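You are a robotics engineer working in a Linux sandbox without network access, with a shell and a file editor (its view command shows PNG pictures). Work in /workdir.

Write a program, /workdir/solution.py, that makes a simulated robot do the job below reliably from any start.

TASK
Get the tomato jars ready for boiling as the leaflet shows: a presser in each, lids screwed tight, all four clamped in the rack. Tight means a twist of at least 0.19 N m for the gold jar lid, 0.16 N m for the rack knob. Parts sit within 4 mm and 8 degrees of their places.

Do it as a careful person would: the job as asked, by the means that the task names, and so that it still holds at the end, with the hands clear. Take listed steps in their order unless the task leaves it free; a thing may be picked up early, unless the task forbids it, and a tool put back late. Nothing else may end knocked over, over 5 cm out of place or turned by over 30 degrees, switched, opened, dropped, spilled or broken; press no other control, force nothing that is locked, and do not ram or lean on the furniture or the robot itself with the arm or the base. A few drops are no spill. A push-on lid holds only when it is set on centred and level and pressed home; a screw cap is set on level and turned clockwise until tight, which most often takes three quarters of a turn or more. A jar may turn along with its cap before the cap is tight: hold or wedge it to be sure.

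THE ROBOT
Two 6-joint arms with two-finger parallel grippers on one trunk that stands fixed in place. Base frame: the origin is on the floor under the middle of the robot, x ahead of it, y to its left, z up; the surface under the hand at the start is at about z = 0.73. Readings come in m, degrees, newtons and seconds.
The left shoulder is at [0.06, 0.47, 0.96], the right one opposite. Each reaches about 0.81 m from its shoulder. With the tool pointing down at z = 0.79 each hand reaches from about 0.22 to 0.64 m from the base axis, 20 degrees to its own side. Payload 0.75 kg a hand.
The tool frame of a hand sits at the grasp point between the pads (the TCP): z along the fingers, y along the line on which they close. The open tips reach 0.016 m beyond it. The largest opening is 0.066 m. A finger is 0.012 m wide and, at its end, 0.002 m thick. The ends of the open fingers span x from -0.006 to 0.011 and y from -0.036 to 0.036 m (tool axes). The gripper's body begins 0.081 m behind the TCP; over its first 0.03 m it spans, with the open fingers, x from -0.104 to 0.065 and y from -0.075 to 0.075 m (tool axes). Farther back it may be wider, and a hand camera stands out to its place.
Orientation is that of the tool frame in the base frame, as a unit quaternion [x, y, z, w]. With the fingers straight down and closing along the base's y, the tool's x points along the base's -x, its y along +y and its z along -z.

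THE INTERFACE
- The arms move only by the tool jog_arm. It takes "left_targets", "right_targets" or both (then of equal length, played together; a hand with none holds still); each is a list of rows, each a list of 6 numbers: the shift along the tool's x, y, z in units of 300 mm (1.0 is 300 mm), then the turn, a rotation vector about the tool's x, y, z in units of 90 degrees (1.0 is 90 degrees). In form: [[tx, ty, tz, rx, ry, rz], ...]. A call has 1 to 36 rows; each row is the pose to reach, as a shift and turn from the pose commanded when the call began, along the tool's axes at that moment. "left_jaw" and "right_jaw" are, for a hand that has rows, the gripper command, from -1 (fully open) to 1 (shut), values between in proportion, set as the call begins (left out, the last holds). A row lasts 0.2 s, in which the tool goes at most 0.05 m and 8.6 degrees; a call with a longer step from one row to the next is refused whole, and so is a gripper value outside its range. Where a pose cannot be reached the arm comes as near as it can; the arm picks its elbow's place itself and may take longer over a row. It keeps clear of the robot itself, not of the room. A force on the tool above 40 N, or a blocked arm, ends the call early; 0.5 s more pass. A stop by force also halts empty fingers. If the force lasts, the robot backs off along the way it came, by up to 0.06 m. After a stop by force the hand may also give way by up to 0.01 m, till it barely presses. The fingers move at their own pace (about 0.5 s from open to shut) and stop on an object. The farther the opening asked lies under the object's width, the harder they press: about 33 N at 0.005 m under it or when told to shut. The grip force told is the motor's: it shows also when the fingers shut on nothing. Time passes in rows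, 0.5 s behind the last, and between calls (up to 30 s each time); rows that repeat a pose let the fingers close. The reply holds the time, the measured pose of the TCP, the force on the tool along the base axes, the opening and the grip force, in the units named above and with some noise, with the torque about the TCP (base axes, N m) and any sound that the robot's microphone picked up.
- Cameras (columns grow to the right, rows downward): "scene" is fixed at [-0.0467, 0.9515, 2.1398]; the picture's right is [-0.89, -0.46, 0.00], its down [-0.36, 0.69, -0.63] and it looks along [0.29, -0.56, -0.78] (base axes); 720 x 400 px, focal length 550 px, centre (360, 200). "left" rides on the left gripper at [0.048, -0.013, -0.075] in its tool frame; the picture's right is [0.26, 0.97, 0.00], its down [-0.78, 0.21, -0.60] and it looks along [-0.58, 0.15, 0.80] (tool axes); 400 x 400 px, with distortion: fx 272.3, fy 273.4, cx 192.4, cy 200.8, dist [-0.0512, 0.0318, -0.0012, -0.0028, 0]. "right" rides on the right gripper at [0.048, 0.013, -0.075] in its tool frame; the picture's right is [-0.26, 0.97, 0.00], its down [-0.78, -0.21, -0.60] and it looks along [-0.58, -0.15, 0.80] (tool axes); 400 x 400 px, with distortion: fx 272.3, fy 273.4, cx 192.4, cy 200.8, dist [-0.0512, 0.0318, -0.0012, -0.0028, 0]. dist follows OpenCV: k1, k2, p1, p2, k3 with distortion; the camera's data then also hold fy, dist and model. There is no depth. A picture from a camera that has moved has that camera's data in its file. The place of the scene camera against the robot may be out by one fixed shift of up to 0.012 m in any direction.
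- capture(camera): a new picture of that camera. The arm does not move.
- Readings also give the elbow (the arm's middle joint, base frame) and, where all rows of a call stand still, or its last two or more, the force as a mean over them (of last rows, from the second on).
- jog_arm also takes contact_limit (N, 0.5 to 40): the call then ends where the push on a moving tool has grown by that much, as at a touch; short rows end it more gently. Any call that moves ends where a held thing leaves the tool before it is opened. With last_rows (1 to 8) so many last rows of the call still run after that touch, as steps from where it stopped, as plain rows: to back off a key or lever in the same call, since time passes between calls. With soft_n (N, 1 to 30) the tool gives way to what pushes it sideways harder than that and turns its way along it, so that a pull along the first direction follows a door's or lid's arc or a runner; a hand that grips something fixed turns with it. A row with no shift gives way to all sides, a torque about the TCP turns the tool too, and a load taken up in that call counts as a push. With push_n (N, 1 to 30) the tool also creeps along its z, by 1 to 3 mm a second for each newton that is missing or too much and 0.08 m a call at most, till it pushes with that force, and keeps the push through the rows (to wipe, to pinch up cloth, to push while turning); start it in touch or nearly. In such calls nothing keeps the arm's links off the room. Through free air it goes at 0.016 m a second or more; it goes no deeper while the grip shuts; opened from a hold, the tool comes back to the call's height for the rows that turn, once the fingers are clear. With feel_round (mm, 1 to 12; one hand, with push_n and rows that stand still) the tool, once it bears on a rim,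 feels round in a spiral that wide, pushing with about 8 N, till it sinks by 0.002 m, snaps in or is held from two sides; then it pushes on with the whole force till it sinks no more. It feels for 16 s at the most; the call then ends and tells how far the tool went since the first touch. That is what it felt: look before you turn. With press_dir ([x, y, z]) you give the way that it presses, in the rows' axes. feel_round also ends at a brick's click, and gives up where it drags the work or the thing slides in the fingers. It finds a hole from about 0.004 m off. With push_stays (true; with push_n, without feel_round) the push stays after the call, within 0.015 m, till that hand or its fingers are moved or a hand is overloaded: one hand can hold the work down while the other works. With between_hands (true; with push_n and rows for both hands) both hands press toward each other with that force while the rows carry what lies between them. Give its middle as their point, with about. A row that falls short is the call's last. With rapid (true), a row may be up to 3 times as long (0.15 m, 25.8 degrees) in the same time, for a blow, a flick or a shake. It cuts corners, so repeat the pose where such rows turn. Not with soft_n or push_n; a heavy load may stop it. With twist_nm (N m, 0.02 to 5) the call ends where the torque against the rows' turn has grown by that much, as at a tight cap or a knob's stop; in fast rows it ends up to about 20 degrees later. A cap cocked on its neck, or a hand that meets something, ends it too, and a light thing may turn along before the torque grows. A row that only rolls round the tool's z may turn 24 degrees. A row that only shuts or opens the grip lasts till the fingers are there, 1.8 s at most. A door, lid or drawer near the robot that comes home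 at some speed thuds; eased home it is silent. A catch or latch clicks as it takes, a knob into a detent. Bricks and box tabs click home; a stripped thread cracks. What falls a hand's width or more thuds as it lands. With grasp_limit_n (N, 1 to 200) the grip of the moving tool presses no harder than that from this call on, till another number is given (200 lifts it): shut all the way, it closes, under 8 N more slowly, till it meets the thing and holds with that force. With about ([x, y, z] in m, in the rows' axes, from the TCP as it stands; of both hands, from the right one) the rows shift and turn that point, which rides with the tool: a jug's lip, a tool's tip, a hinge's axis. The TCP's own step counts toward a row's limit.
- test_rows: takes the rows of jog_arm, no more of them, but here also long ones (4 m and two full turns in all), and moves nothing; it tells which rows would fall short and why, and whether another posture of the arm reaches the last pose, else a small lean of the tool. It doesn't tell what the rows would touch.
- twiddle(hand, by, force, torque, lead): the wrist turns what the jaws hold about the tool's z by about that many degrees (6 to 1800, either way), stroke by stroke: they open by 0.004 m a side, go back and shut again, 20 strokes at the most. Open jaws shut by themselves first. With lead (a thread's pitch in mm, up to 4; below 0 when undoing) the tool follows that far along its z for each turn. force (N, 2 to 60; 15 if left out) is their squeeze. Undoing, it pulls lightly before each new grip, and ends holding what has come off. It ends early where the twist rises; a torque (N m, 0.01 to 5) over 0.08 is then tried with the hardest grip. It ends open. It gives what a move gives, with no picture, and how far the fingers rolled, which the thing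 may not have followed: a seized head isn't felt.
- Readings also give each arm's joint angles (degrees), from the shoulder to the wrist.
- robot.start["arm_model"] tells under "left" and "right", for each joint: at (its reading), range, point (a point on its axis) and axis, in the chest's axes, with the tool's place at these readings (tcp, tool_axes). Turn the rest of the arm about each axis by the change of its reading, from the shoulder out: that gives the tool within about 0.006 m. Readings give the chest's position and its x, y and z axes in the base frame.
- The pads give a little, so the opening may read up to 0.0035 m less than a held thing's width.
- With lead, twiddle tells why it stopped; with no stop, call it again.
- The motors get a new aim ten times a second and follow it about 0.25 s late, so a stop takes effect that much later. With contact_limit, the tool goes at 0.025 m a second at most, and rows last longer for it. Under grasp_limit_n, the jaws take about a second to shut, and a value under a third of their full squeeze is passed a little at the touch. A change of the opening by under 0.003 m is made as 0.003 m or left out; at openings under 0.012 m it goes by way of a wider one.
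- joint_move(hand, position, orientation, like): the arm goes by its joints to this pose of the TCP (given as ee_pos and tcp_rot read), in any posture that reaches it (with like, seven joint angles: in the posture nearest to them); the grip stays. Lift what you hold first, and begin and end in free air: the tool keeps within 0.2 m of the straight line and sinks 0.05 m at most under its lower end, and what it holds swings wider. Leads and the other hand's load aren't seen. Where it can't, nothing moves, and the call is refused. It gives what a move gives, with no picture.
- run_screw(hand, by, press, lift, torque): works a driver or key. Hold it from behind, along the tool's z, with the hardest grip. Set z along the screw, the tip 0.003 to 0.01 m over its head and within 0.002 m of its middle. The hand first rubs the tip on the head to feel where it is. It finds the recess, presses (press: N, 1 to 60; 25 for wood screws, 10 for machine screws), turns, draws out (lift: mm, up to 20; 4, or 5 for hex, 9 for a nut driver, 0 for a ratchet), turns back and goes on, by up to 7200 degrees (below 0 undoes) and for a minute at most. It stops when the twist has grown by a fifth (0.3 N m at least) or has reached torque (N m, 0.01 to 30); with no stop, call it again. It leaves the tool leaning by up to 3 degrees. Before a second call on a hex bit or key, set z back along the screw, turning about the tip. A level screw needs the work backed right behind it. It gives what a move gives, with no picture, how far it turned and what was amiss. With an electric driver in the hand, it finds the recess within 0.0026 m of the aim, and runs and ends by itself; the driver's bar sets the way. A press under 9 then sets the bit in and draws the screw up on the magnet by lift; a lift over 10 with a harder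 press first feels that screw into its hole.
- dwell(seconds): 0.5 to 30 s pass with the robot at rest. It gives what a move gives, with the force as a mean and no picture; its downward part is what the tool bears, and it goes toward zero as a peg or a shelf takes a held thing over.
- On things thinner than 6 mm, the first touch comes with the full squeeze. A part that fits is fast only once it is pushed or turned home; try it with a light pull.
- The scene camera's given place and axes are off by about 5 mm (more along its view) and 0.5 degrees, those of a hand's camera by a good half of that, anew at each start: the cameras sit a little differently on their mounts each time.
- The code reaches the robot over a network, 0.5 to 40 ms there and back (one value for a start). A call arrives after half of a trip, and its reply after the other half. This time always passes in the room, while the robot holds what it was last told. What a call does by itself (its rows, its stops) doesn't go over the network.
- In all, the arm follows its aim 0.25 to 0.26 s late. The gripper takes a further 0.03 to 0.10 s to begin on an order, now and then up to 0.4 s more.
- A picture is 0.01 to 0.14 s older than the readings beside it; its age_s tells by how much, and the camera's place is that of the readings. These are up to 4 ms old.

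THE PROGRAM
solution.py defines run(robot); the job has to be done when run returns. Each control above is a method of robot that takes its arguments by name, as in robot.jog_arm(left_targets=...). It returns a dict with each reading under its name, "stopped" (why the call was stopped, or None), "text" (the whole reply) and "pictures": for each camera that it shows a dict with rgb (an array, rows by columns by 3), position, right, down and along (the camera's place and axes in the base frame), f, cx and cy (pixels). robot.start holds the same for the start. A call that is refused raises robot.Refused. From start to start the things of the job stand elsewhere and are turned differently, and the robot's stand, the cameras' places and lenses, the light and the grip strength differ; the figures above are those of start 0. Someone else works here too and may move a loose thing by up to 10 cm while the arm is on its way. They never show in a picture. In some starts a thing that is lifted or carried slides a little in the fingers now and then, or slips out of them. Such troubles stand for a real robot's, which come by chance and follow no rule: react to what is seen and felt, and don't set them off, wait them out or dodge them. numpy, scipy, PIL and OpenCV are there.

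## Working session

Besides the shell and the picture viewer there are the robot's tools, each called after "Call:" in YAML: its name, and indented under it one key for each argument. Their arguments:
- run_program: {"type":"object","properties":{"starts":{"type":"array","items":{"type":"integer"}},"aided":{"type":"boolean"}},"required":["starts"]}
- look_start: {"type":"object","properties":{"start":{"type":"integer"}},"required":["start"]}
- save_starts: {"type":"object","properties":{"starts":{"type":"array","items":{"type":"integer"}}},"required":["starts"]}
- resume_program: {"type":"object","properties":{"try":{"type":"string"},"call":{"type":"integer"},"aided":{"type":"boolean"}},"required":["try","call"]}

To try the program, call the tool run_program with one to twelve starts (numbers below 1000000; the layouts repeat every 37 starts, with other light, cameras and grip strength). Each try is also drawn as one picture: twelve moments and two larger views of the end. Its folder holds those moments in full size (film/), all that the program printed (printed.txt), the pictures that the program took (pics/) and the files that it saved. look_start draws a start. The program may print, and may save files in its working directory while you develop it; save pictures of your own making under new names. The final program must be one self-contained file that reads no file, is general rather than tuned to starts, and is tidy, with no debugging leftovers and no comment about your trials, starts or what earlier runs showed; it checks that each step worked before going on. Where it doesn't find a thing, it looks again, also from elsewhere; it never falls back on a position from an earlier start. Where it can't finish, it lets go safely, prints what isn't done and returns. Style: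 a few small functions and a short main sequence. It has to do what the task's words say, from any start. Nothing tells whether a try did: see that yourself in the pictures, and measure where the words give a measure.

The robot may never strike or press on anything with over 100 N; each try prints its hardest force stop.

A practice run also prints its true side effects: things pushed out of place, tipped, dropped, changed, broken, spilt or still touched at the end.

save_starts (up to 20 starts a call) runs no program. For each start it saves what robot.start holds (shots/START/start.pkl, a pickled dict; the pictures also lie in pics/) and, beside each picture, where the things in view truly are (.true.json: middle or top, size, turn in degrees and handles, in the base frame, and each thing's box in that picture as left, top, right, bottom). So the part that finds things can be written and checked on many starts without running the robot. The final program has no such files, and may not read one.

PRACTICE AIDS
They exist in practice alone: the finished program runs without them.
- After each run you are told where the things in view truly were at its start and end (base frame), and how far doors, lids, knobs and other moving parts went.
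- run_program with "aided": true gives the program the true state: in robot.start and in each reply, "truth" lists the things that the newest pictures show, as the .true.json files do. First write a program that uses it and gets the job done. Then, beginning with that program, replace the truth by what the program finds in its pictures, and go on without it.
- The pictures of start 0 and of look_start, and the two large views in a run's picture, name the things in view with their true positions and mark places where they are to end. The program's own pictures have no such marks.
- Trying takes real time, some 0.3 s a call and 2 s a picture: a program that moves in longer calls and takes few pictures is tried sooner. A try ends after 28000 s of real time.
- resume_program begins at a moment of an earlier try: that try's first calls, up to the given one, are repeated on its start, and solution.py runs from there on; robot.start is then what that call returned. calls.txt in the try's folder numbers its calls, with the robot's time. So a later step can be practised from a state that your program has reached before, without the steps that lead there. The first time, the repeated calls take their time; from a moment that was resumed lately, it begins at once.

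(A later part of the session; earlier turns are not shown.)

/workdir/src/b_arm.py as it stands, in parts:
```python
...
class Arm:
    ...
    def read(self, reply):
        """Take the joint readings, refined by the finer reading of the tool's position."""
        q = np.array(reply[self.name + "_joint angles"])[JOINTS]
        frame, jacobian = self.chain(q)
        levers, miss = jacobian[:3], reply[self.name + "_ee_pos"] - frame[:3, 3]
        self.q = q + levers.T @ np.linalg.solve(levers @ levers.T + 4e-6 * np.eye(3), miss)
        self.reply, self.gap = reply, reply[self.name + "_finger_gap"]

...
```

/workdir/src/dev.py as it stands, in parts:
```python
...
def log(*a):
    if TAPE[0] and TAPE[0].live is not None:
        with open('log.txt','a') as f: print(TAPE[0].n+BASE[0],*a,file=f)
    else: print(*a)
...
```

```bash
cd /workdir && cat > t52.py <<'EOF'
import re,sys,glob,numpy as np
np.set_printoptions(precision=1,suppress=True,linewidth=200)
num=lambda s:[float(x) for x in re.findall(r'-?\d+\.?\d*(?:e-?\d+)?',s)]
D={}
for f in sorted(glob.glob(f'runs/{sys.argv[1]}*/log.txt')):
    for blk in re.split(r'\d+ == ',open(f).read()):
        m=re.match(r"pack \['([\w ]+)'",blk)
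        if not m: continue
        g={k:(re.findall(rf'(\d+)   {k} (.*)',blk) or [(0,'')])[-1] for k in('gripped','held','over','down','caught','plan')}
        if not g['over'][1]: continue
        h=num(g['held'][1]);o=num(g['over'][1]);d=num(g['down'][1]) or [np.nan]*6
        D.setdefault(m[1],[]).append([*num(g['gripped'][1]),*h[:3],h[4],h[6]*10,*o[:2],*d[:3]])
        if g['caught'][1] or np.hypot(h[0],h[2])>2.5 or h[6]<.6: print(f[5:-8],m[1],g['held'][0],'lean',num(g['plan'][1])[-1],np.array(D[m[1]][-1]),'CAUGHT' if g['caught'][1] else '')
print('gap gx gy gz | hx hy hz hrot sup | over xy | down xyz')
for k,v in D.items(): print(k,len(v),'\n  ',np.nanmean(v,0),'\n  ',np.nanstd(v,0))
EOF
python t52.py 034
```

```text
034_start17 clamp plate 824 lean 16.0 [22.8  4.6 -0.1  7.6 -0.7 -0.   0.1 -0.7  9.1 -0.2  0.4  0.5  1.  -0. ] CAUGHT
034_start23 jar 244 lean -12.0 [55.4  4.2  0.2  7.4  0.1  0.2  4.3  0.8  8.1  0.5  1.9 -0.3  2.9  0. ] 
034_start23 jar 396 lean 20.0 [55.4  3.3 -0.6 11.4 -2.4  1.2  3.1 -0.5  6.8 -2.8 -2.1  nan  nan  nan] CAUGHT
034_start5 knob 836 lean 0.0 [35.   3.3 -0.   9.8 -2.1 -0.4  1.5 -1.2  7.6 -0.4  1.2  0.6  0.8 -1.6] 
034_start8 jar 161 lean 16.0 [56.3  2.1 -0.5  8.4  1.7  1.7 -2.9 -0.1  6.9 -0.7 -2.  -1.  -0.3  2.6] 
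034_start8 jar 203 lean 20.0 [56.   1.2 -0.3 10.1  0.7 -0.9 -2.9 -0.5  6.6 -0.5  0.1 -1.2  0.8  1.9] 
034_start8 jar 255 lean 36.0 [55.4  4.1 -0.4  8.6 -1.5  0.6  0.1 -1.8  5.4 -1.8 -1.3 -1.1 -2.2  0.8] 
034_start8 presser 322 lean 0.0 [10.7  3.8 -0.2 10.8 -0.4  0.1 -0.   0.2  9.3 -1.3 -2.   0.3 -3.8  0.8] CAUGHT
034_start8 clamp plate 994 lean 24.0 [22.6  1.  -0.1  8.4  2.6  0.   5.7 -0.1  9.3 -2.3 -2.6 -0.4 -0.2 -0.1] 
gap gx gy gz | hx hy hz hrot sup | over xy | down xyz
jar 33 
   [55.9  3.2  0.   9.   0.1  0.1 -0.2 -0.1  7.4  0.  -0.1  0.4 -1.   0.2] 
   [0.3 1.  0.3 1.2 1.2 0.5 1.3 0.8 0.8 1.  1.1 0.9 1.2 0.8]
presser 21 
   [10.6  3.2 -0.1 10.5 -0.   0.1 -0.   0.1  9.1  0.1 -0.1  0.8 -1.2  1.4] 
   [0.2 0.7 0.1 1.4 0.4 0.1 0.5 0.9 0.4 0.7 0.7 1.  1.2 0.5]
lid 20 
   [55.2  3.5  0.  10.8 -0.3 -0.1 -0.2  0.   9.7  0.1  0.   0.5  0.9  0.8] 
   [0.2 1.  0.  1.  0.8 0.2 0.8 0.5 0.2 0.3 0.5 0.7 0.6 0.6]
clamp plate 4 
   [22.5  3.4 -0.   8.6  0.5 -0.   1.4 -0.4  9.2 -0.7 -0.5  0.2  0.6  0.1] 
   [0.2 1.6 0.1 1.3 1.2 0.  2.5 0.2 0.1 0.9 1.3 0.5 0.5 0.3]
knob 4 
   [34.8  3.3 -0.   8.8 -1.1 -0.4  0.9 -0.8  7.5 -0.3  0.3  0.5  0.5 -1.1] 
   [0.1 0.3 0.  1.2 0.6 0.  0.3 0.3 0.4 0.2 0.5 0.1 0.3 0.7]
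```

```bash
cd /workdir && ls && wc -l src/*.py && cat src/a_base.py src/b_arm.py
```

```text
ang.py
build.py
core.py
data.py
dv.py
e10.py
e11.py
e3.py
e9.py
ed.py
lg.py
mont.py
o1.txt
o2.txt
o3.txt
o4.txt
old
pics
plan.py
runs
shots
solution.py
src
start0
t30.py
t31.py
t32.py
t33.py
t34.py
t35.py
t36.py
t37.py
t38.py
t39.py
t40.py
t41.py
t42.py
t43.py
t44.py
t45.py
t46.py
t47.py
t48.py
t49.py
t50.py
t51.py
t52.py
tr.py
v
   78 src/a_base.py
  240 src/b_arm.py
  114 src/c_view.py
  168 src/d_rack.py
   91 src/dev.py
  175 src/e_things.py
  232 src/f_bench.py
  188 src/g_handling.py
  234 src/h_job.py
 1520 total
import copy
from contextlib import suppress
from dataclasses import dataclass
from functools import cache

import cv2
import numpy as np
from scipy import ndimage
from scipy.optimize import least_squares
from scipy.spatial import cKDTree
from scipy.spatial.transform import Rotation

TABLE = 0.73
UP = np.array([0.0, 0.0, 1.0])


class Trouble(Exception):
    """A step did not work."""


class Stopped(Trouble):
    """A move ended early."""


# ---------------------------------------------------------------- geometry

def unit(v):
    return v / np.linalg.norm(v, axis=-1, keepdims=True)


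def turn(degrees):
    """Rotation matrix of a rotation vector in degrees."""
    return cv2.Rodrigues(np.radians(np.asarray(degrees, float)))[0]


def turn_of(rotation):
    """Rotation vector, in degrees, of a rotation matrix."""
    return np.degrees(Rotation.from_matrix(rotation).as_rotvec())


def pose(position=(0, 0, 0), rotation=np.eye(3)):
    result = np.eye(4)
    result[:3, :3], result[:3, 3] = rotation, position
    return result


def measured_pose(position, axes):
    u, _, vt = np.linalg.svd(np.transpose(axes))
    return pose(position, u @ vt)


def carry(frame, points):
    return np.asarray(points) @ frame[:3, :3].T + frame[:3, 3]


def shifted(frame, shift):
    return pose(frame[:3, 3] + shift, frame[:3, :3])


def difference(a, b):
    """Shift (m) and turn (degrees) that lead from pose b to pose a."""
    return np.r_[a[:3, 3] - b[:3, 3], turn_of(a[:3, :3] @ b[:3, :3].T)]


def pointing(yaw, lean=0.0, side=0.0):
    """Tool axes: fingers down, leaning toward the heading yaw and to its side."""
    return (turn([0, 0, yaw]) @ turn([0, -lean, 0]) @ turn([side, 0, 0])
            @ np.diag([-1.0, 1.0, -1.0]))


def heading(v):
    return np.degrees(np.arctan2(v[1], v[0]))


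def apart(a, b):
    return np.hypot(a[0] - b[0], a[1] - b[1])


# ---------------------------------------------------------------- arms

JOINTS = [0, 1, 3, 4, 5, 6]
WRIST = pose([0, 0, -0.2])
REACH = 0.593
LEAST_BEND = 18
FULL_GAP = 0.066
STICTION = np.array([0.25, 0.68, 0.35, 0.02, 0.08, 0.25])
SLACK = np.array([0.03, 0.08, 0.15, 0.12, 0.08, 0.25])
SAG = np.array([0, 2.1, 2.1, 0, 0, 0])
STIFFNESS = np.array([1, 4.8, 4.8, 1.4, 1, 0.43])


class Arm:
    """One arm. Poses are true poses: the readings corrected by self.errors."""

    def __init__(self, robot, name):
        self.robot, self.name = robot, name
        model, chest = robot.start["arm_model"][name], robot.start["chest position"]
        self.zero = np.array(model["at"])[JOINTS]
        self.limits = np.array(model["range"])[JOINTS]
        self.pivots = np.array(model["point"])[JOINTS] + chest
        self.axes = unit(np.array(model["axis"])[JOINTS])
        self.mirror = np.sign(self.axes[0, 2])
        self.tool = measured_pose(np.add(model["tcp"], chest), model["tool_axes"])
        self.given_mount = np.linalg.inv(self.tool) @ camera_pose(robot.start["pictures"][name])
        self.errors, self.frame = np.zeros(15), np.eye(4)
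        self.side, self.table_tone = np.zeros(6), np.zeros(3)
        self.load, self.held, self.running_torque = None, None, np.inf
        self.read(robot.start)
        self.relax()

    def chain(self, q):
        """Read pose of the tool and its Jacobian (m and degrees per degree)."""
        frame, axes, pivots = np.eye(4), [], []
        for axis, pivot, angle in zip(self.axes, self.pivots, q - self.zero):
            axes.append(frame[:3, :3] @ axis)
            pivots.append(carry(frame, pivot))
            rotation = turn(axis * angle)
            frame = frame @ pose(pivot - rotation @ pivot, rotation)
        frame = frame @ self.tool
        levers = np.radians(np.cross(axes, frame[:3, 3] - pivots))
        return frame, np.c_[levers, axes].T

    def solve(self, goal, q):
        """Joint readings at which the read pose is goal."""
        weights = np.array([300.0] * 3 + [1.0] * 3)
        for _ in range(50):
            frame, jacobian = self.chain(q)
            miss = difference(goal, frame) * weights
            if np.abs(miss).max() < 2e-3:
                return q
            step = np.linalg.lstsq(jacobian * weights[:, None], miss, rcond=1e-4)[0]
            q = q + step * min(1, 15 / np.abs(step).max())
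        raise Trouble(f"a pose is out of the {self.name} arm's reach")

    def stand(self, errors):
        middle = np.array([0.3, 0, TABLE])
        tilt = turn([errors[13], errors[14], 0])
        return self.frame @ pose(middle - tilt @ middle + UP * errors[12] / 1000, tilt)

    def mount(self, errors):
        return pose(self.given_mount[:3, 3] + errors[6:9] / 1000,
                    turn(errors[9:12]) @ self.given_mount[:3, :3])

    def pose_at(self, q, errors):
        return self.stand(errors) @ self.chain(q + errors[:6])[0]

    @property
    def pose(self):
        return self.pose_at(self.q, self.errors)

    @property
    def shoulder(self):
        return carry(self.stand(self.errors), self.pivots[1])

    def joints_for(self, goal, q):
        offsets = self.errors[:6]
        return self.solve(np.linalg.inv(self.stand(self.errors)) @ goal, q + offsets) - offsets

    def stretch(self, goal):
        return np.linalg.norm((goal @ WRIST)[:3, 3] - self.shoulder)

    def bearing(self, goal):
        return heading((goal @ WRIST)[:3, 3] - self.shoulder)

    def roll(self, goal):
        """About how far the hand is turned from facing away from the shoulder."""
        return (self.bearing(goal) - heading(-goal[:3, 0]) + 180) % 360 - 180

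    def posture(self, goal):
        guess = [self.mirror * self.bearing(goal), 10, 90, 0, 70, self.mirror * self.roll(goal)]
        return self.joints_for(goal, np.array(guess))

    def reaches(self, goal):
        if not 0.22 < self.stretch(goal) < REACH or abs(self.bearing(goal)) > 90:
            return False
        try:
            q = self.posture(goal)
        except Trouble:
            return False
        return q[4] > LEAST_BEND and abs(q[3]) < 90 and np.all((q > self.limits[:, 0] + 4) & (q < self.limits[:, 1] - 4))

    def rolled(self, goal, angle):
        """The goal, turned about the fingers so that the last joint stands at that clockwise angle."""
        return self.pose_at(np.r_[self.posture(goal)[:5], self.mirror * angle], self.errors)

    def sag(self, q):
        frame, jacobian = self.chain(q)
        wrist_rise = jacobian[2] + np.radians(np.cross(jacobian[3:].T, -0.2 * frame[:3, 2]))[:, 2]
        return SAG * np.degrees(wrist_rise)

    def read(self, reply):
        """Take the joint readings, refined by the finer reading of the tool's position."""
        q = np.array(reply[self.name + "_joint angles"])[JOINTS]
        frame, jacobian = self.chain(q)
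        levers, miss = jacobian[:3], reply[self.name + "_ee_pos"] - frame[:3, 3]
        self.q = q + levers.T @ np.linalg.solve(levers @ levers.T + 4e-6 * np.eye(3), miss)
        self.reply, self.gap = reply, reply[self.name + "_finger_gap"]

    def jog(self, rows, gap=None, **options):
        options[self.name + "_targets"] = np.asarray(rows, float).tolist()
        if gap is not None:
            options[self.name + "_jaw"] = float(np.clip(1 - 2 * gap / FULL_GAP, -1, 1))
        self.read(self.robot.jog_arm(**options))
        return self.reply["stopped"]

    def send(self, commands, **options):
        """Play joint commands as rows; tell why the arm stopped, if it did."""
        for first in range(0, len(commands), 36):
            origin = np.linalg.inv(self.chain(self.command)[0])
            steps = [origin @ self.chain(c)[0] for c in commands[first:first + 36]]
            self.command = commands[first:first + 36][-1]
            stopped = self.jog([np.r_[s[:3, 3] / 0.3, turn_of(s[:3, :3]) / 90] for s in steps], **options)
            if stopped:
                self.command = self.q
                return stopped
        return None

    def way(self, q, goal):
        """Joint readings from q to goal. The wrist goes straight and the hand swings about the
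        vertical, unless the wrist would have to straighten for that."""
        start, joints = self.pose_at(q, self.errors), [q]
        swing = UP * (self.bearing(goal) - self.roll(goal) - self.bearing(start) + self.roll(start))
        tilt = turn_of(turn(-swing) @ goal[:3, :3] @ start[:3, :3].T)
        first, last = (start @ WRIST)[:3, 3], (goal @ WRIST)[:3, 3]
        for share in np.linspace(0, 1, 25)[1:]:
            wrist = pose(first + share * (last - first), turn(share * swing) @ turn(share * tilt) @ start[:3, :3])
            joints.append(self.joints_for(wrist @ np.linalg.inv(WRIST), joints[-1]))
            if joints[-1][4] < LEAST_BEND / 2:
                log("  by joints")
                return np.linspace(q, self.posture(goal), 25)
        dip = min(start[2, 3], goal[2, 3]) - min(self.pose_at(j, self.errors)[2, 3] for j in joints)
        if dip > 0.01: log("  dip", round(dip * 1000), round(min(start[2, 3], goal[2, 3]) * 1000))
        return np.array(joints)

    def path(self, goal, speed):
        """The way to goal as rows of at most that many metres, eased at both ends."""
        joints = self.way(self.q, goal)
        poses = [self.chain(q)[0] for q in joints]
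        steps = np.array([difference(a, b) for a, b in zip(poses, poses[1:])]).reshape(-1, 2, 3)
        rows = np.max(np.linalg.norm(steps, axis=2) / [speed, 6]) * len(steps)
        share = np.linspace(0, 1, int(1.5 * rows) + 3)
        eased = share ** 2 * (3 - 2 * share) * len(steps)
        return np.transpose([np.interp(eased, np.arange(len(joints)), column) for column in joints.T])

    def follow(self, joints, **options):
        """Go along joint readings, leading each joint by its friction and its sag."""
        moving = np.ptp(joints, axis=0) > SLACK
        side, commands = self.side, []
        for last, q in zip(joints, joints[1:]):
            side = np.where(moving & (np.abs(q - last) > 0.005), np.sign(q - last), side)
            commands.append(q + self.sag(q) + side * STICTION * np.where(moving, 1, 0.4))
        easing = np.linspace(self.command, commands[0], int(np.abs(commands[0] - self.command).max() / 1.5) + 2)
        stopped = self.send([*easing[1:-1], *commands, commands[-1]], **options)
        self.side = side
        if not stopped:
            self.command = self.command + (self.q - joints[-1]) * moving
        return stopped

    def glide(self, goal, speed=0.03, **options):
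        return self.follow(self.path(goal, speed), **options)

    def nudge(self, shift):
        """A small level shift by the waist and the wrist alone, which stick the least."""
        levers = self.chain(self.q)[1][:2] * [1, 0, 0, 0.5, 1, 0]
        change = np.linalg.lstsq(levers, shift[:2], rcond=None)[0] * [1, 0, 0, 0.5, 1, 0]
        return self.follow(np.linspace(self.q, self.q + change, 4))

    def move(self, goal, within=0.003, **options):
        """Glide to goal and trim until the tool is within that level distance of it."""
        stopped = self.glide(goal, **options)
        for _ in range(8):
            if stopped:
                raise Stopped(f"the {self.name} arm was stopped: {stopped}")
            miss = difference(goal, self.pose)
            level, slack = np.hypot(*miss[:2]), max(within, 0.0025)
            if level > 1.5 * slack or abs(miss[2]) > slack or np.linalg.norm(miss[3:]) > 500 * slack:
                stopped = self.glide(goal, speed=0.004 + level / 2)
            elif level > within:
                stopped = self.nudge(0.8 * miss[:3])
            else:
                return
        if stopped or np.linalg.norm(difference(goal, self.pose)[:3]) > within + 0.004:
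            raise Trouble(f"the {self.name} arm does not get where it should")

    def rise(self, height):
        self.move(shifted(self.pose, UP * max(height - self.pose[2, 3], 0.002)), within=0.01, speed=0.02)

    def bear(self, force):
        """Push what the fingers touch by that much more force (base axes)."""
        command = self.command + np.degrees(self.chain(self.q)[1][:3]).T @ force / STIFFNESS
        if self.send([*np.linspace(self.command, command, 4)[1:], *[command] * 4]):
            raise Stopped(f"the {self.name} arm pressed too hard")

    def press(self, force):
        """Press down until what the fingers touch bears that force."""
        for _ in range(3):
            miss = force - self.reply[self.name + "_ft_force"][2]
            if miss > 1.2:
                self.bear(-miss * UP)

    def twist(self, angle):
        """Roll the hand clockwise and tell the torque that it then bears."""
        angles = np.linspace(0, angle, int(np.ceil(abs(angle) / 8)) + 1)[1:]
        if self.send(self.command + np.outer(angles, [0, 0, 0, 0, 0, self.mirror])):
            raise Stopped(f"the {self.name} arm was stopped while it turned")
        return self.reply[self.name + "_torque"][2]

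    def relax(self):
        self.command = self.q + self.sag(self.q)

    def grip(self, gap, rows=3, **options):
        self.jog(np.zeros((rows, 6)), gap, **options)
        return self.gap

    def look(self):
        return View(self, self.robot.capture(camera=self.name)["pictures"][self.name])
```

```bash
cd /workdir && cat src/g_handling.py src/h_job.py
```

```text
# ---------------------------------------------------------------- picking and putting

MARGINS, MARGIN_MERITS = (0.002, 0.004, 0.008, 0.012), np.array([5, 5, 3, 2])
OVER_ALL = TABLE + RACK.height + 0.018
PAD_MIDDLE = 0.003


def opening(kind, play=0.02):
    return min(kind.width + play, FULL_GAP)


def widened(heights):
    return [cv2.dilate(heights, disc(margin)) for margin in MARGINS]


def sinking(heights, tool, points):
    """How deep the points of a hand at that pose are in the map."""
    points = carry(tool, points)
    return np.max(heights[cells(points)] - points[:, 2])


def hold(kind, lean):
    """Pose of a gripped thing in the tool's axes."""
    axes = pointing(0, lean)
    return np.linalg.inv(pose(UP * kind.grip_height - axes @ [PAD_MIDDLE, 0, kind.grip_depth], axes))


def best_turn(arm, maps, place, held, gap):
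    """Of the tool poses that have the held thing at place, the roomiest and easiest, and its merit."""
    options = []
    for yaw in range(0, 360, 8):
        tool = place @ pose(rotation=turn(UP * yaw)) @ np.linalg.inv(held)
        high = shifted(tool, UP * max(OVER_ALL - place[2, 3], 0.03))
        if arm.stretch(high) < REACH and abs(arm.roll(tool)) < 160:
            depths = np.array([sinking(each, tool, hand_points(gap)) for each in maps])
            strain = 150 * max(arm.stretch(tool) - 0.55, 0) + abs(arm.roll(tool)) / 60
            if depths[0] < 0.004:
                options.append((MARGIN_MERITS @ (depths < 0.001) - strain, tool, high))
    for merit, tool, high in sorted(options, key=lambda each: -each[0]):
        if arm.reaches(tool) and arm.reaches(high):
            return merit, tool
    return -np.inf, None


def maps_around(bench, thing, point):
    """Maps of what the hand must avoid at that point: all but the thing and the stack it goes on."""
    stack = [each for each in (bench.rack, *bench.packed.values()) if apart(each.foot, point) < 0.012]
    return widened(bench.heights([thing, *stack]))


def plan_grasp(bench, arm, thing, target, most_lean):
    """Tool pose for a grip that suits both the thing's place and the target, or None."""
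    ends = [(maps_around(bench, thing, place[:3, 3]), place, opening(thing.kind, play))
            for place, play in ((thing.place, 0.02), (pose(target), 0.007))]
    best = -np.inf, None
    for lean in range(-20, most_lean + 1, 4):
        (first, tool), (second, _) = (best_turn(arm, maps, place, hold(thing.kind, lean), gap)
                                      for maps, place, gap in ends)
        if first + second - abs(lean) / 8 > best[0]:
            best = first + second - abs(lean) / 8, tool, lean
    log("  plan", np.array(best[::2]))
    return best[1]


def travel(bench, arm, goal, **options):
    """Go to goal, no higher than needed to pass over everything."""
    points = hand_points(FULL_GAP if arm.load is None else opening(arm.load.kind))
    if arm.load:
        points = np.r_[points, carry(arm.held, body_points(arm.load.kind)[::3])]
    heights = cv2.dilate(bench.heights([arm.load]), disc(0.014))
    high = [shifted(end, UP * (max(arm.pose[2, 3], goal[2, 3]) - end[2, 3])) for end in (arm.pose, goal)]
    poses = [arm.pose_at(q, arm.errors) for q in arm.way(arm.joints_for(high[0], arm.q), high[1])]
    level = max(each[2, 3] + sinking(heights, each, points) for each in poses) + 0.012
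    if arm.pose[2, 3] < level - 0.002:
        arm.rise(level)
    if goal[2, 3] < level:
        arm.move(shifted(goal, UP * (level - goal[2, 3])), within=0.004, speed=0.02)
    arm.move(goal, speed=0.02, **options)


def pick(bench, arm, thing, tool):
    """Close in on the thing with a last look, grip it and lift it clear."""
    kind, held = thing.kind, np.linalg.inv(tool) @ thing.place
    clear = thing.place[:3, 2] * (kind.height - kind.grip_height + 0.02)
    travel(bench, arm, shifted(tool, clear), within=0.001)
    view = arm.look()
    if not (measure_rack(bench, [view]) if kind is RACK else refit(thing, [view], UNMOVED)):
        raise Trouble(f"a {kind.name} is no longer where it was")
    tool = shifted(tool, carry(thing.place, UP * kind.grip_height) - carry(tool @ held, UP * kind.grip_height))
    arm.move(shifted(tool, clear * 0.7), within=0.0008, speed=0.005, gap=opening(kind))
    arm.move(tool, within=0.001, speed=0.008)
    if not -0.004 < arm.grip(0) - kind.width < 0.002:
        raise Trouble(f"the grip on a {kind.name} failed")
    gripped = np.linalg.inv(arm.pose) @ thing.place
    arm.load, arm.held = thing, pose(gripped[:3, 3] * [1, 0, 1], gripped[:3, :3])
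    log("  gripped", round(arm.gap * 1000, 1), carry(arm.held, UP * kind.grip_height) * 1000)


def check_hold(arm):
    """See how the load sits in the fingers now."""
    kind, view = arm.load.kind, arm.look()
    if abs(arm.gap - kind.width) > 0.004:
        raise Trouble(f"a {kind.name} slipped out of the fingers")
    place, support = fit(kind, [view], view.tool @ arm.held, (3, 0.4, 3, 1, 5), view.tool[:3, :3], starts=24)
    held = np.linalg.inv(view.tool) @ place
    log("  held", difference(held, arm.held) * [1000, 1000, 1000, 1, 1, 1], round(support, 2))
    if support > 0.5:
        arm.held = held


def hover(bench, arm, target, height):
    """Bring the load's foot that high over the target, upright. Returns the tool's pose for the target."""
    maps, gap = maps_around(bench, arm.load, target), opening(arm.load.kind, 0.007)
    for look in range(3):
        _, tool = best_turn(arm, maps, pose(target), arm.held, gap)
        if tool is None:
            raise Trouble(f"the {arm.name} arm cannot put a {arm.load.kind.name} there")
        if look == 0:
            travel(bench, arm, shifted(tool, UP * height), within=0.002)
        if arm.load.kind is not RACK:
            check_hold(arm)
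        load = arm.pose @ arm.held
        righting = turn(np.degrees(np.cross(load[:3, 2], UP)))
        tool = pose(target, righting @ load[:3, :3]) @ np.linalg.inv(arm.held)
        if Thing(arm.load.kind, load).tilt < 3:
            break
        arm.move(shifted(tool, UP * height), within=0.002, speed=0.01)
    return tool


def lower(arm, height, overshoot):
    """Lower the load straight down until its foot is at that height; tell how far it stays above."""
    foot = (arm.pose @ arm.held)[2, 3]
    arm.glide(shifted(arm.pose, UP * (height - overshoot - foot)), speed=0.003)
    return (arm.pose @ arm.held)[2, 3] - height


def release(arm):
    thing, arm.load = arm.load, None
    arm.grip(opening(thing.kind, 0.007))
    arm.rise(max(SAFE_HEIGHT, arm.pose[2, 3] + 0.04))
    return thing


def free_spot(bench, thing, near, margin, without=()):
    """The place on the bare table nearest to near that has that margin round the thing."""
    bare = np.uint8(bench.heights([thing, *bench.packed.values(), *without]) < TABLE + 0.001)
    roomy = cv2.distanceTransform(bare, cv2.DIST_L2, cv2.DIST_MASK_PRECISE) * CELL > thing.kind.radius + margin
    if not roomy.any():
        raise Trouble("there is no room on the table")
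    return np.r_[MAP[roomy][np.linalg.norm(MAP[roomy] - near[:2], axis=1).argmin()], TABLE]


def side_spot(bench, arm, thing):
    return free_spot(bench, thing, WORK_SPOT - [0, 0.27 * arm.mirror, 0], 0.035)


def set_down(bench, arm, spot):
    arm.move(shifted(hover(bench, arm, spot, 0.015), UP * 0.008), within=0.002, speed=0.005)
    lower(arm, spot[2], 0.003)
    release(arm).place = pose(spot)


def set_aside(bench, arm, thing):
    """Stand a thing on the bare table, where the arm has it easy."""
    spot = side_spot(bench, arm, thing)
    tool = plan_grasp(bench, arm, thing, spot, 60)
    if tool is None:
        raise Trouble(f"a {thing.kind.name} cannot be gripped where it is")
    pick(bench, arm, thing, tool)
    set_down(bench, arm, spot)


def insert(arm, seat):
    """Let the load into its seat, feeling for the way in if it catches on the edge."""
    kind = arm.load.kind
    entry = TABLE + kind.entry
    if lower(arm, entry - 0.006, 0.003) > 0.0035:
        log("  caught", (arm.pose @ arm.held)[:3, 3] * 1000)
        arm.jog(np.zeros((10, 6)), push_n=8, feel_round=4, press_dir=(-arm.pose[2, :3]).tolist())
        arm.relax()
        if (arm.pose @ arm.held)[2, 3] > entry - 0.0025:
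            raise Trouble(f"a {kind.name} does not go into its seat")
    if kind.entry - kind.seat > 0.01 and lower(arm, seat[2], 0.003) > 0.005:
        raise Trouble(f"a {kind.name} does not go all the way down")
    log("  down", ((arm.pose @ arm.held)[:3, 3] - seat) * 1000, arm.reply[arm.name + "_ft_force"])


# ---------------------------------------------------------------- the steps of the job

FINGERTIPS = 0.016
STROKE = 324
LID_PRESS, LID_TWIST, LID_PITCH, THREAD_DRAG = 32.5, 0.19, 0.004, 0.025
WEDGE_PUSH, WEDGE_TILT = 7, 0.7
KNOB_PRESS, KNOB_TWIST = 8, 0.16


def fetch_rack(bench):
    """Have the rack stand where the wrists can turn straight over it."""
    spot = free_spot(bench, bench.rack, WORK_SPOT, 0.005, bench.loose)
    if apart(spot, bench.rack.foot) < 0.025:
        return
    for thing in [each for each in bench.loose if apart(each.foot, spot) < RACK.radius + each.kind.radius + 0.005]:
        arm = bench.arm_for(thing.foot)
        examine(arm, thing)
        set_aside(bench, arm, thing)
    arm = bench.arm_for(bench.rack.foot)
    inspect_rack(bench, arm)
    tool = plan_grasp(bench, arm, bench.rack, spot, RACK.lean)
    if tool is None:
        raise Trouble("the rack cannot be gripped where it is")
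    start = bench.rack.place
    pick(bench, arm, bench.rack, tool)
    goal = shifted(arm.pose, spot - start[:3, 3])
    if bench.packed:
        arm.glide(goal, speed=0.008)
    else:
        travel(bench, arm, shifted(goal, UP * 0.015))
        lower(arm, TABLE, 0.003)
    bench.shift_rack(pose(spot, start[:3, :3]))
    release(arm)
    bench.rack_views = arm, inspect_rack(bench, arm)


def view_rack(bench, arm):
    """Fresh views of the rack by that arm, with the rack at its work spot."""
    if bench.rack_views[0] is not arm:
        bench.rack_views = arm, inspect_rack(bench, arm)
    return bench.rack_views[1]


def rack_unmoved(bench, arm):
    """Whether the waiting arm still sees the rack where it was."""
    place, support = fit_rim(bench, [bench.other(arm).look()], spread=(2, 2, 1, 0.2, 0.2))
    log("  watch", (place[:3, 3] - bench.rack.foot) * 1000, round(support, 2))
    return support > 0.25 and apart(place[:3, 3], bench.rack.foot) < 0.008


def pack(bench, kind, cup=None):
    """Put a loose thing of that kind into its seat, and see that it is there."""
    fetch_rack(bench)
    things = [thing for thing in bench.loose if thing.kind is kind]
    if not things:
        raise Trouble(f"no {kind.name} is to be seen")
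    thing = min(things, key=lambda thing: min(apart(arm.shoulder, thing.foot) for arm in bench.arms)
                * (apart(thing.foot, bench.rack.foot) > RACK.radius))
    arm = bench.arm_for(thing.foot)
    views = view_rack(bench, arm)
    if (JAR, cup) in bench.packed and not refit(bench.packed[JAR, cup], views, IN_RACK, 4, 0.4):
        raise Trouble("a jar is not in its cup")
    seat = bench.seat(kind, cup)
    examine(arm, thing)
    tool = plan_grasp(bench, arm, thing, seat, kind.lean)
    if tool is None:
        set_aside(bench, arm, thing)
        return pack(bench, kind, cup)
    pick(bench, arm, thing, tool)
    tool = hover(bench, arm, seat, kind.entry - kind.seat + 0.014)
    if not rack_unmoved(bench, arm):
        raise Trouble("the rack has moved")
    arm.move(shifted(tool, UP * (kind.entry - kind.seat + 0.004)), within=0.0005, speed=0.005)
    log("  over", ((arm.pose @ arm.held)[:3, 3] - seat) * 1000)
    insert(arm, seat)
    release(arm).place = pose(seat)
    bench.rack_views = arm, inspect_rack(bench, arm)
    seen = refit(thing, bench.rack_views[1], IN_RACK, 8, 0.4)
    miss = thing.foot - bench.seat(kind, cup)
    if not seen or thing.tilt > 6 or np.hypot(*miss[:2]) > 0.004 or miss[2] > 0.004:
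        raise Trouble(f"a {kind.name} does not sit right")
    bench.loose.remove(thing)
    bench.packed[kind, cup] = thing


def upright(arm, point, roll):
    return arm.rolled(pose(point, pointing(heading(point - arm.shoulder))), roll)


def rub_lid(arm, middle, force, stroke, steps, push=0):
    """One clockwise stroke with the fingertips pressed on the lid; tells the torques read.
    A push (1 outward, -1 inward) also wedges the jar against its cup, mostly by the fingertip
    that travels that way. The stroke ends early if the hand starts to wander off the lid."""
    way = push * unit((middle - arm.shoulder) * [1, 1, 0])
    axes = turn(-WEDGE_TILT * way) @ upright(arm, middle, -stroke / 2)[:3, :3]
    arm.move(pose(middle + UP * 0.006, axes), within=0.001, speed=0.005)
    arm.glide(shifted(arm.pose, UP * (middle[2] - 0.002 - arm.pose[2, 3])), speed=0.003)
    torques = []
    with suppress(Stopped):
        arm.press(force)
        if push:
            arm.bear(WEDGE_PUSH * way)
        while len(torques) < steps and apart(arm.pose[:3, 3], middle) < 0.0065 and arm.pose[2, 3] > middle[2] - 0.007:
            torques.append(arm.twist(stroke / steps))
        log("  rub", force, push, (arm.pose[:3, 3] - middle) * 1000, np.array(torques), arm.reply[arm.name + "_ft_force"])
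    if arm.reply["stopped"]: log("  stopped", np.array(torques))
    middle[2] = np.clip(arm.pose[2, 3], middle[2] - LID_PITCH, middle[2])
    arm.rise(middle[2] + 0.01)
    return torques


def screw_lid(arm, middle):
    """Run the lid down, then turn on in short strokes until three of them have met the full twist.
    Returns the twist reached."""
    running = rub_lid(arm, middle, LID_PRESS, STROKE, 12)
    if len(running) > 5:
        arm.running_torque = min(np.median(running), arm.running_torque + 0.03)
    twists = [0, 0, 0]
    for push in (1, -1) * 6:
        torques = rub_lid(arm, middle, LID_PRESS, 54, 6, push)[1:]
        if len(torques) > 2:
            twists.append(np.mean(sorted(torques)[-3:]) - arm.running_torque + THREAD_DRAG)
        log("   twist", round(twists[-1], 3), dev_angle(arm))
        if sorted(twists)[-3] > LID_TWIST:
            break
    return np.mean(sorted(twists)[-3:])


def tighten_lid(bench, cup):
    """Turn the lid with both fingertips pressed on its top. The push also holds the jar still."""
    fetch_rack(bench)
    lid = bench.packed[LID, cup]
    arm = bench.arm_for(lid.foot)
    if not refit(lid, view_rack(bench, arm), IN_RACK, 4):
        raise Trouble("a lid is not on its jar")
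    bench.rack_views = None, None
    middle = carry(lid.place, UP * LID.height) + UP * FINGERTIPS
    travel(bench, arm, upright(arm, middle + UP * 0.02, -STROKE / 2), gap=0.044)
    dev_angle(arm, True)
    if not rack_unmoved(bench, arm):
        raise Trouble("the rack has moved")
    twist = screw_lid(arm, middle)
    log("  twist", round(twist, 3))
    arm.rise(SAFE_HEIGHT)
    seen = refit(lid, view_rack(bench, arm), IN_RACK, 4)
    if not seen or lid.tilt > 6 or lid.foot[2] > TABLE + LID.seat - LID_PITCH / 4:
        raise Trouble("a lid has not gone down on its thread")


def screw_knob(arm, idle):
    """One clockwise stroke with the knob in the fingers; tell whether it came tight."""
    twists = [0]
    while arm.mirror * arm.q[5] < STROKE / 2 - 1:
        step = 3 if twists[-1] > KNOB_TWIST else 15
        twists.append(arm.twist(min(step, STROKE / 2 - arm.mirror * arm.q[5])) - idle)
        if min(twists[-3:]) > KNOB_TWIST and np.mean(twists[-3:]) > 1.6 * KNOB_TWIST:
            log("  tight", np.array(twists), arm.pose[:3, 3] * 1000)
            return True
    log("  stroke", np.array(twists), arm.pose[:3, 3] * 1000)
    return False


def tighten_knob(bench):
    """Run the knob down the post, stroke by stroke, until it clamps the plate."""
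    knob = bench.packed[KNOB, None]
    arm = bench.arm_for(knob.foot)
    if not refit(knob, view_rack(bench, arm), IN_RACK, 4, 0.4):
        raise Trouble("the knob is not on the post")
    bench.rack_views = None, None
    tool = upright(arm, np.r_[knob.foot[:2], TABLE + KNOB.seat + FINGERTIPS], -STROKE / 2)
    travel(bench, arm, shifted(tool, UP * 0.04), gap=opening(KNOB, 0.014))
    idle = np.mean([arm.twist(15) for _ in range(6)])
    log("  friction", round(idle, 3))
    if not rack_unmoved(bench, arm):
        raise Trouble("the rack has moved")
    for _ in range(12):
        arm.move(tool, within=0.0008, speed=0.008)
        if abs(arm.grip(0) - KNOB.width) > 0.004:
            raise Trouble("the grip on the knob failed")
        arm.press(KNOB_PRESS)
        tight = screw_knob(arm, idle)
        arm.grip(opening(KNOB, 0.014))
        if tight:
            arm.rise(SAFE_HEIGHT + 0.02)
            seen = refit(knob, view_rack(bench, arm), IN_RACK, 4, 0.4)
            if seen and knob.foot[2] < TABLE + PLATE.seat + PLATE.height + 0.003:
                return
            break
    raise Trouble("the knob does not get tight")


def let_go(bench):
    """Put down what the hands still hold, and lift them clear."""
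    for arm in bench.arms:
        arm.relax()
        if arm.load and abs(arm.gap - arm.load.kind.width) < 0.004:
            with suppress(Trouble, arm.robot.Refused):
                set_down(bench, arm, side_spot(bench, arm, arm.load))
        arm.load = None
        with suppress(Trouble, arm.robot.Refused):
            arm.grip(min(arm.gap + 0.008, FULL_GAP))
            if arm.pose[2, 3] < SAFE_HEIGHT:
                arm.rise(SAFE_HEIGHT)
    bench.rack_views = None, None


def achieve(bench, step, *details):
    """Do a step; after a trouble, let go, look everything over and try again."""
    for attempt in range(4):
        try:
            if attempt and bench.ground is not None:
                survey(bench)
            log("==", step.__name__, [getattr(d, "name", d) for d in details])
            step(bench, *details)
            return True
        except (Trouble, bench.arms[0].robot.Refused) as trouble:
            print(f"Trouble: {trouble}")
            log("TROUBLE", trouble)
            let_go(bench)
    return False


def job_steps():
    steps = [("measuring the rack", calibrate_arms), ("looking over the table", survey)]
    steps += [(f"{kind.name} {cup + 1}", pack, kind, cup) for kind in (JAR, PRESSER, LID) for cup in range(4)]
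    steps += [(f"tightening lid {cup + 1}", tighten_lid, cup) for cup in range(4)]
    steps += [(kind.name, pack, kind) for kind in (PLATE, KNOB)] + [("tightening the knob", tighten_knob)]
    return steps


def main(robot):
    do_steps(Bench(robot), job_steps())
```

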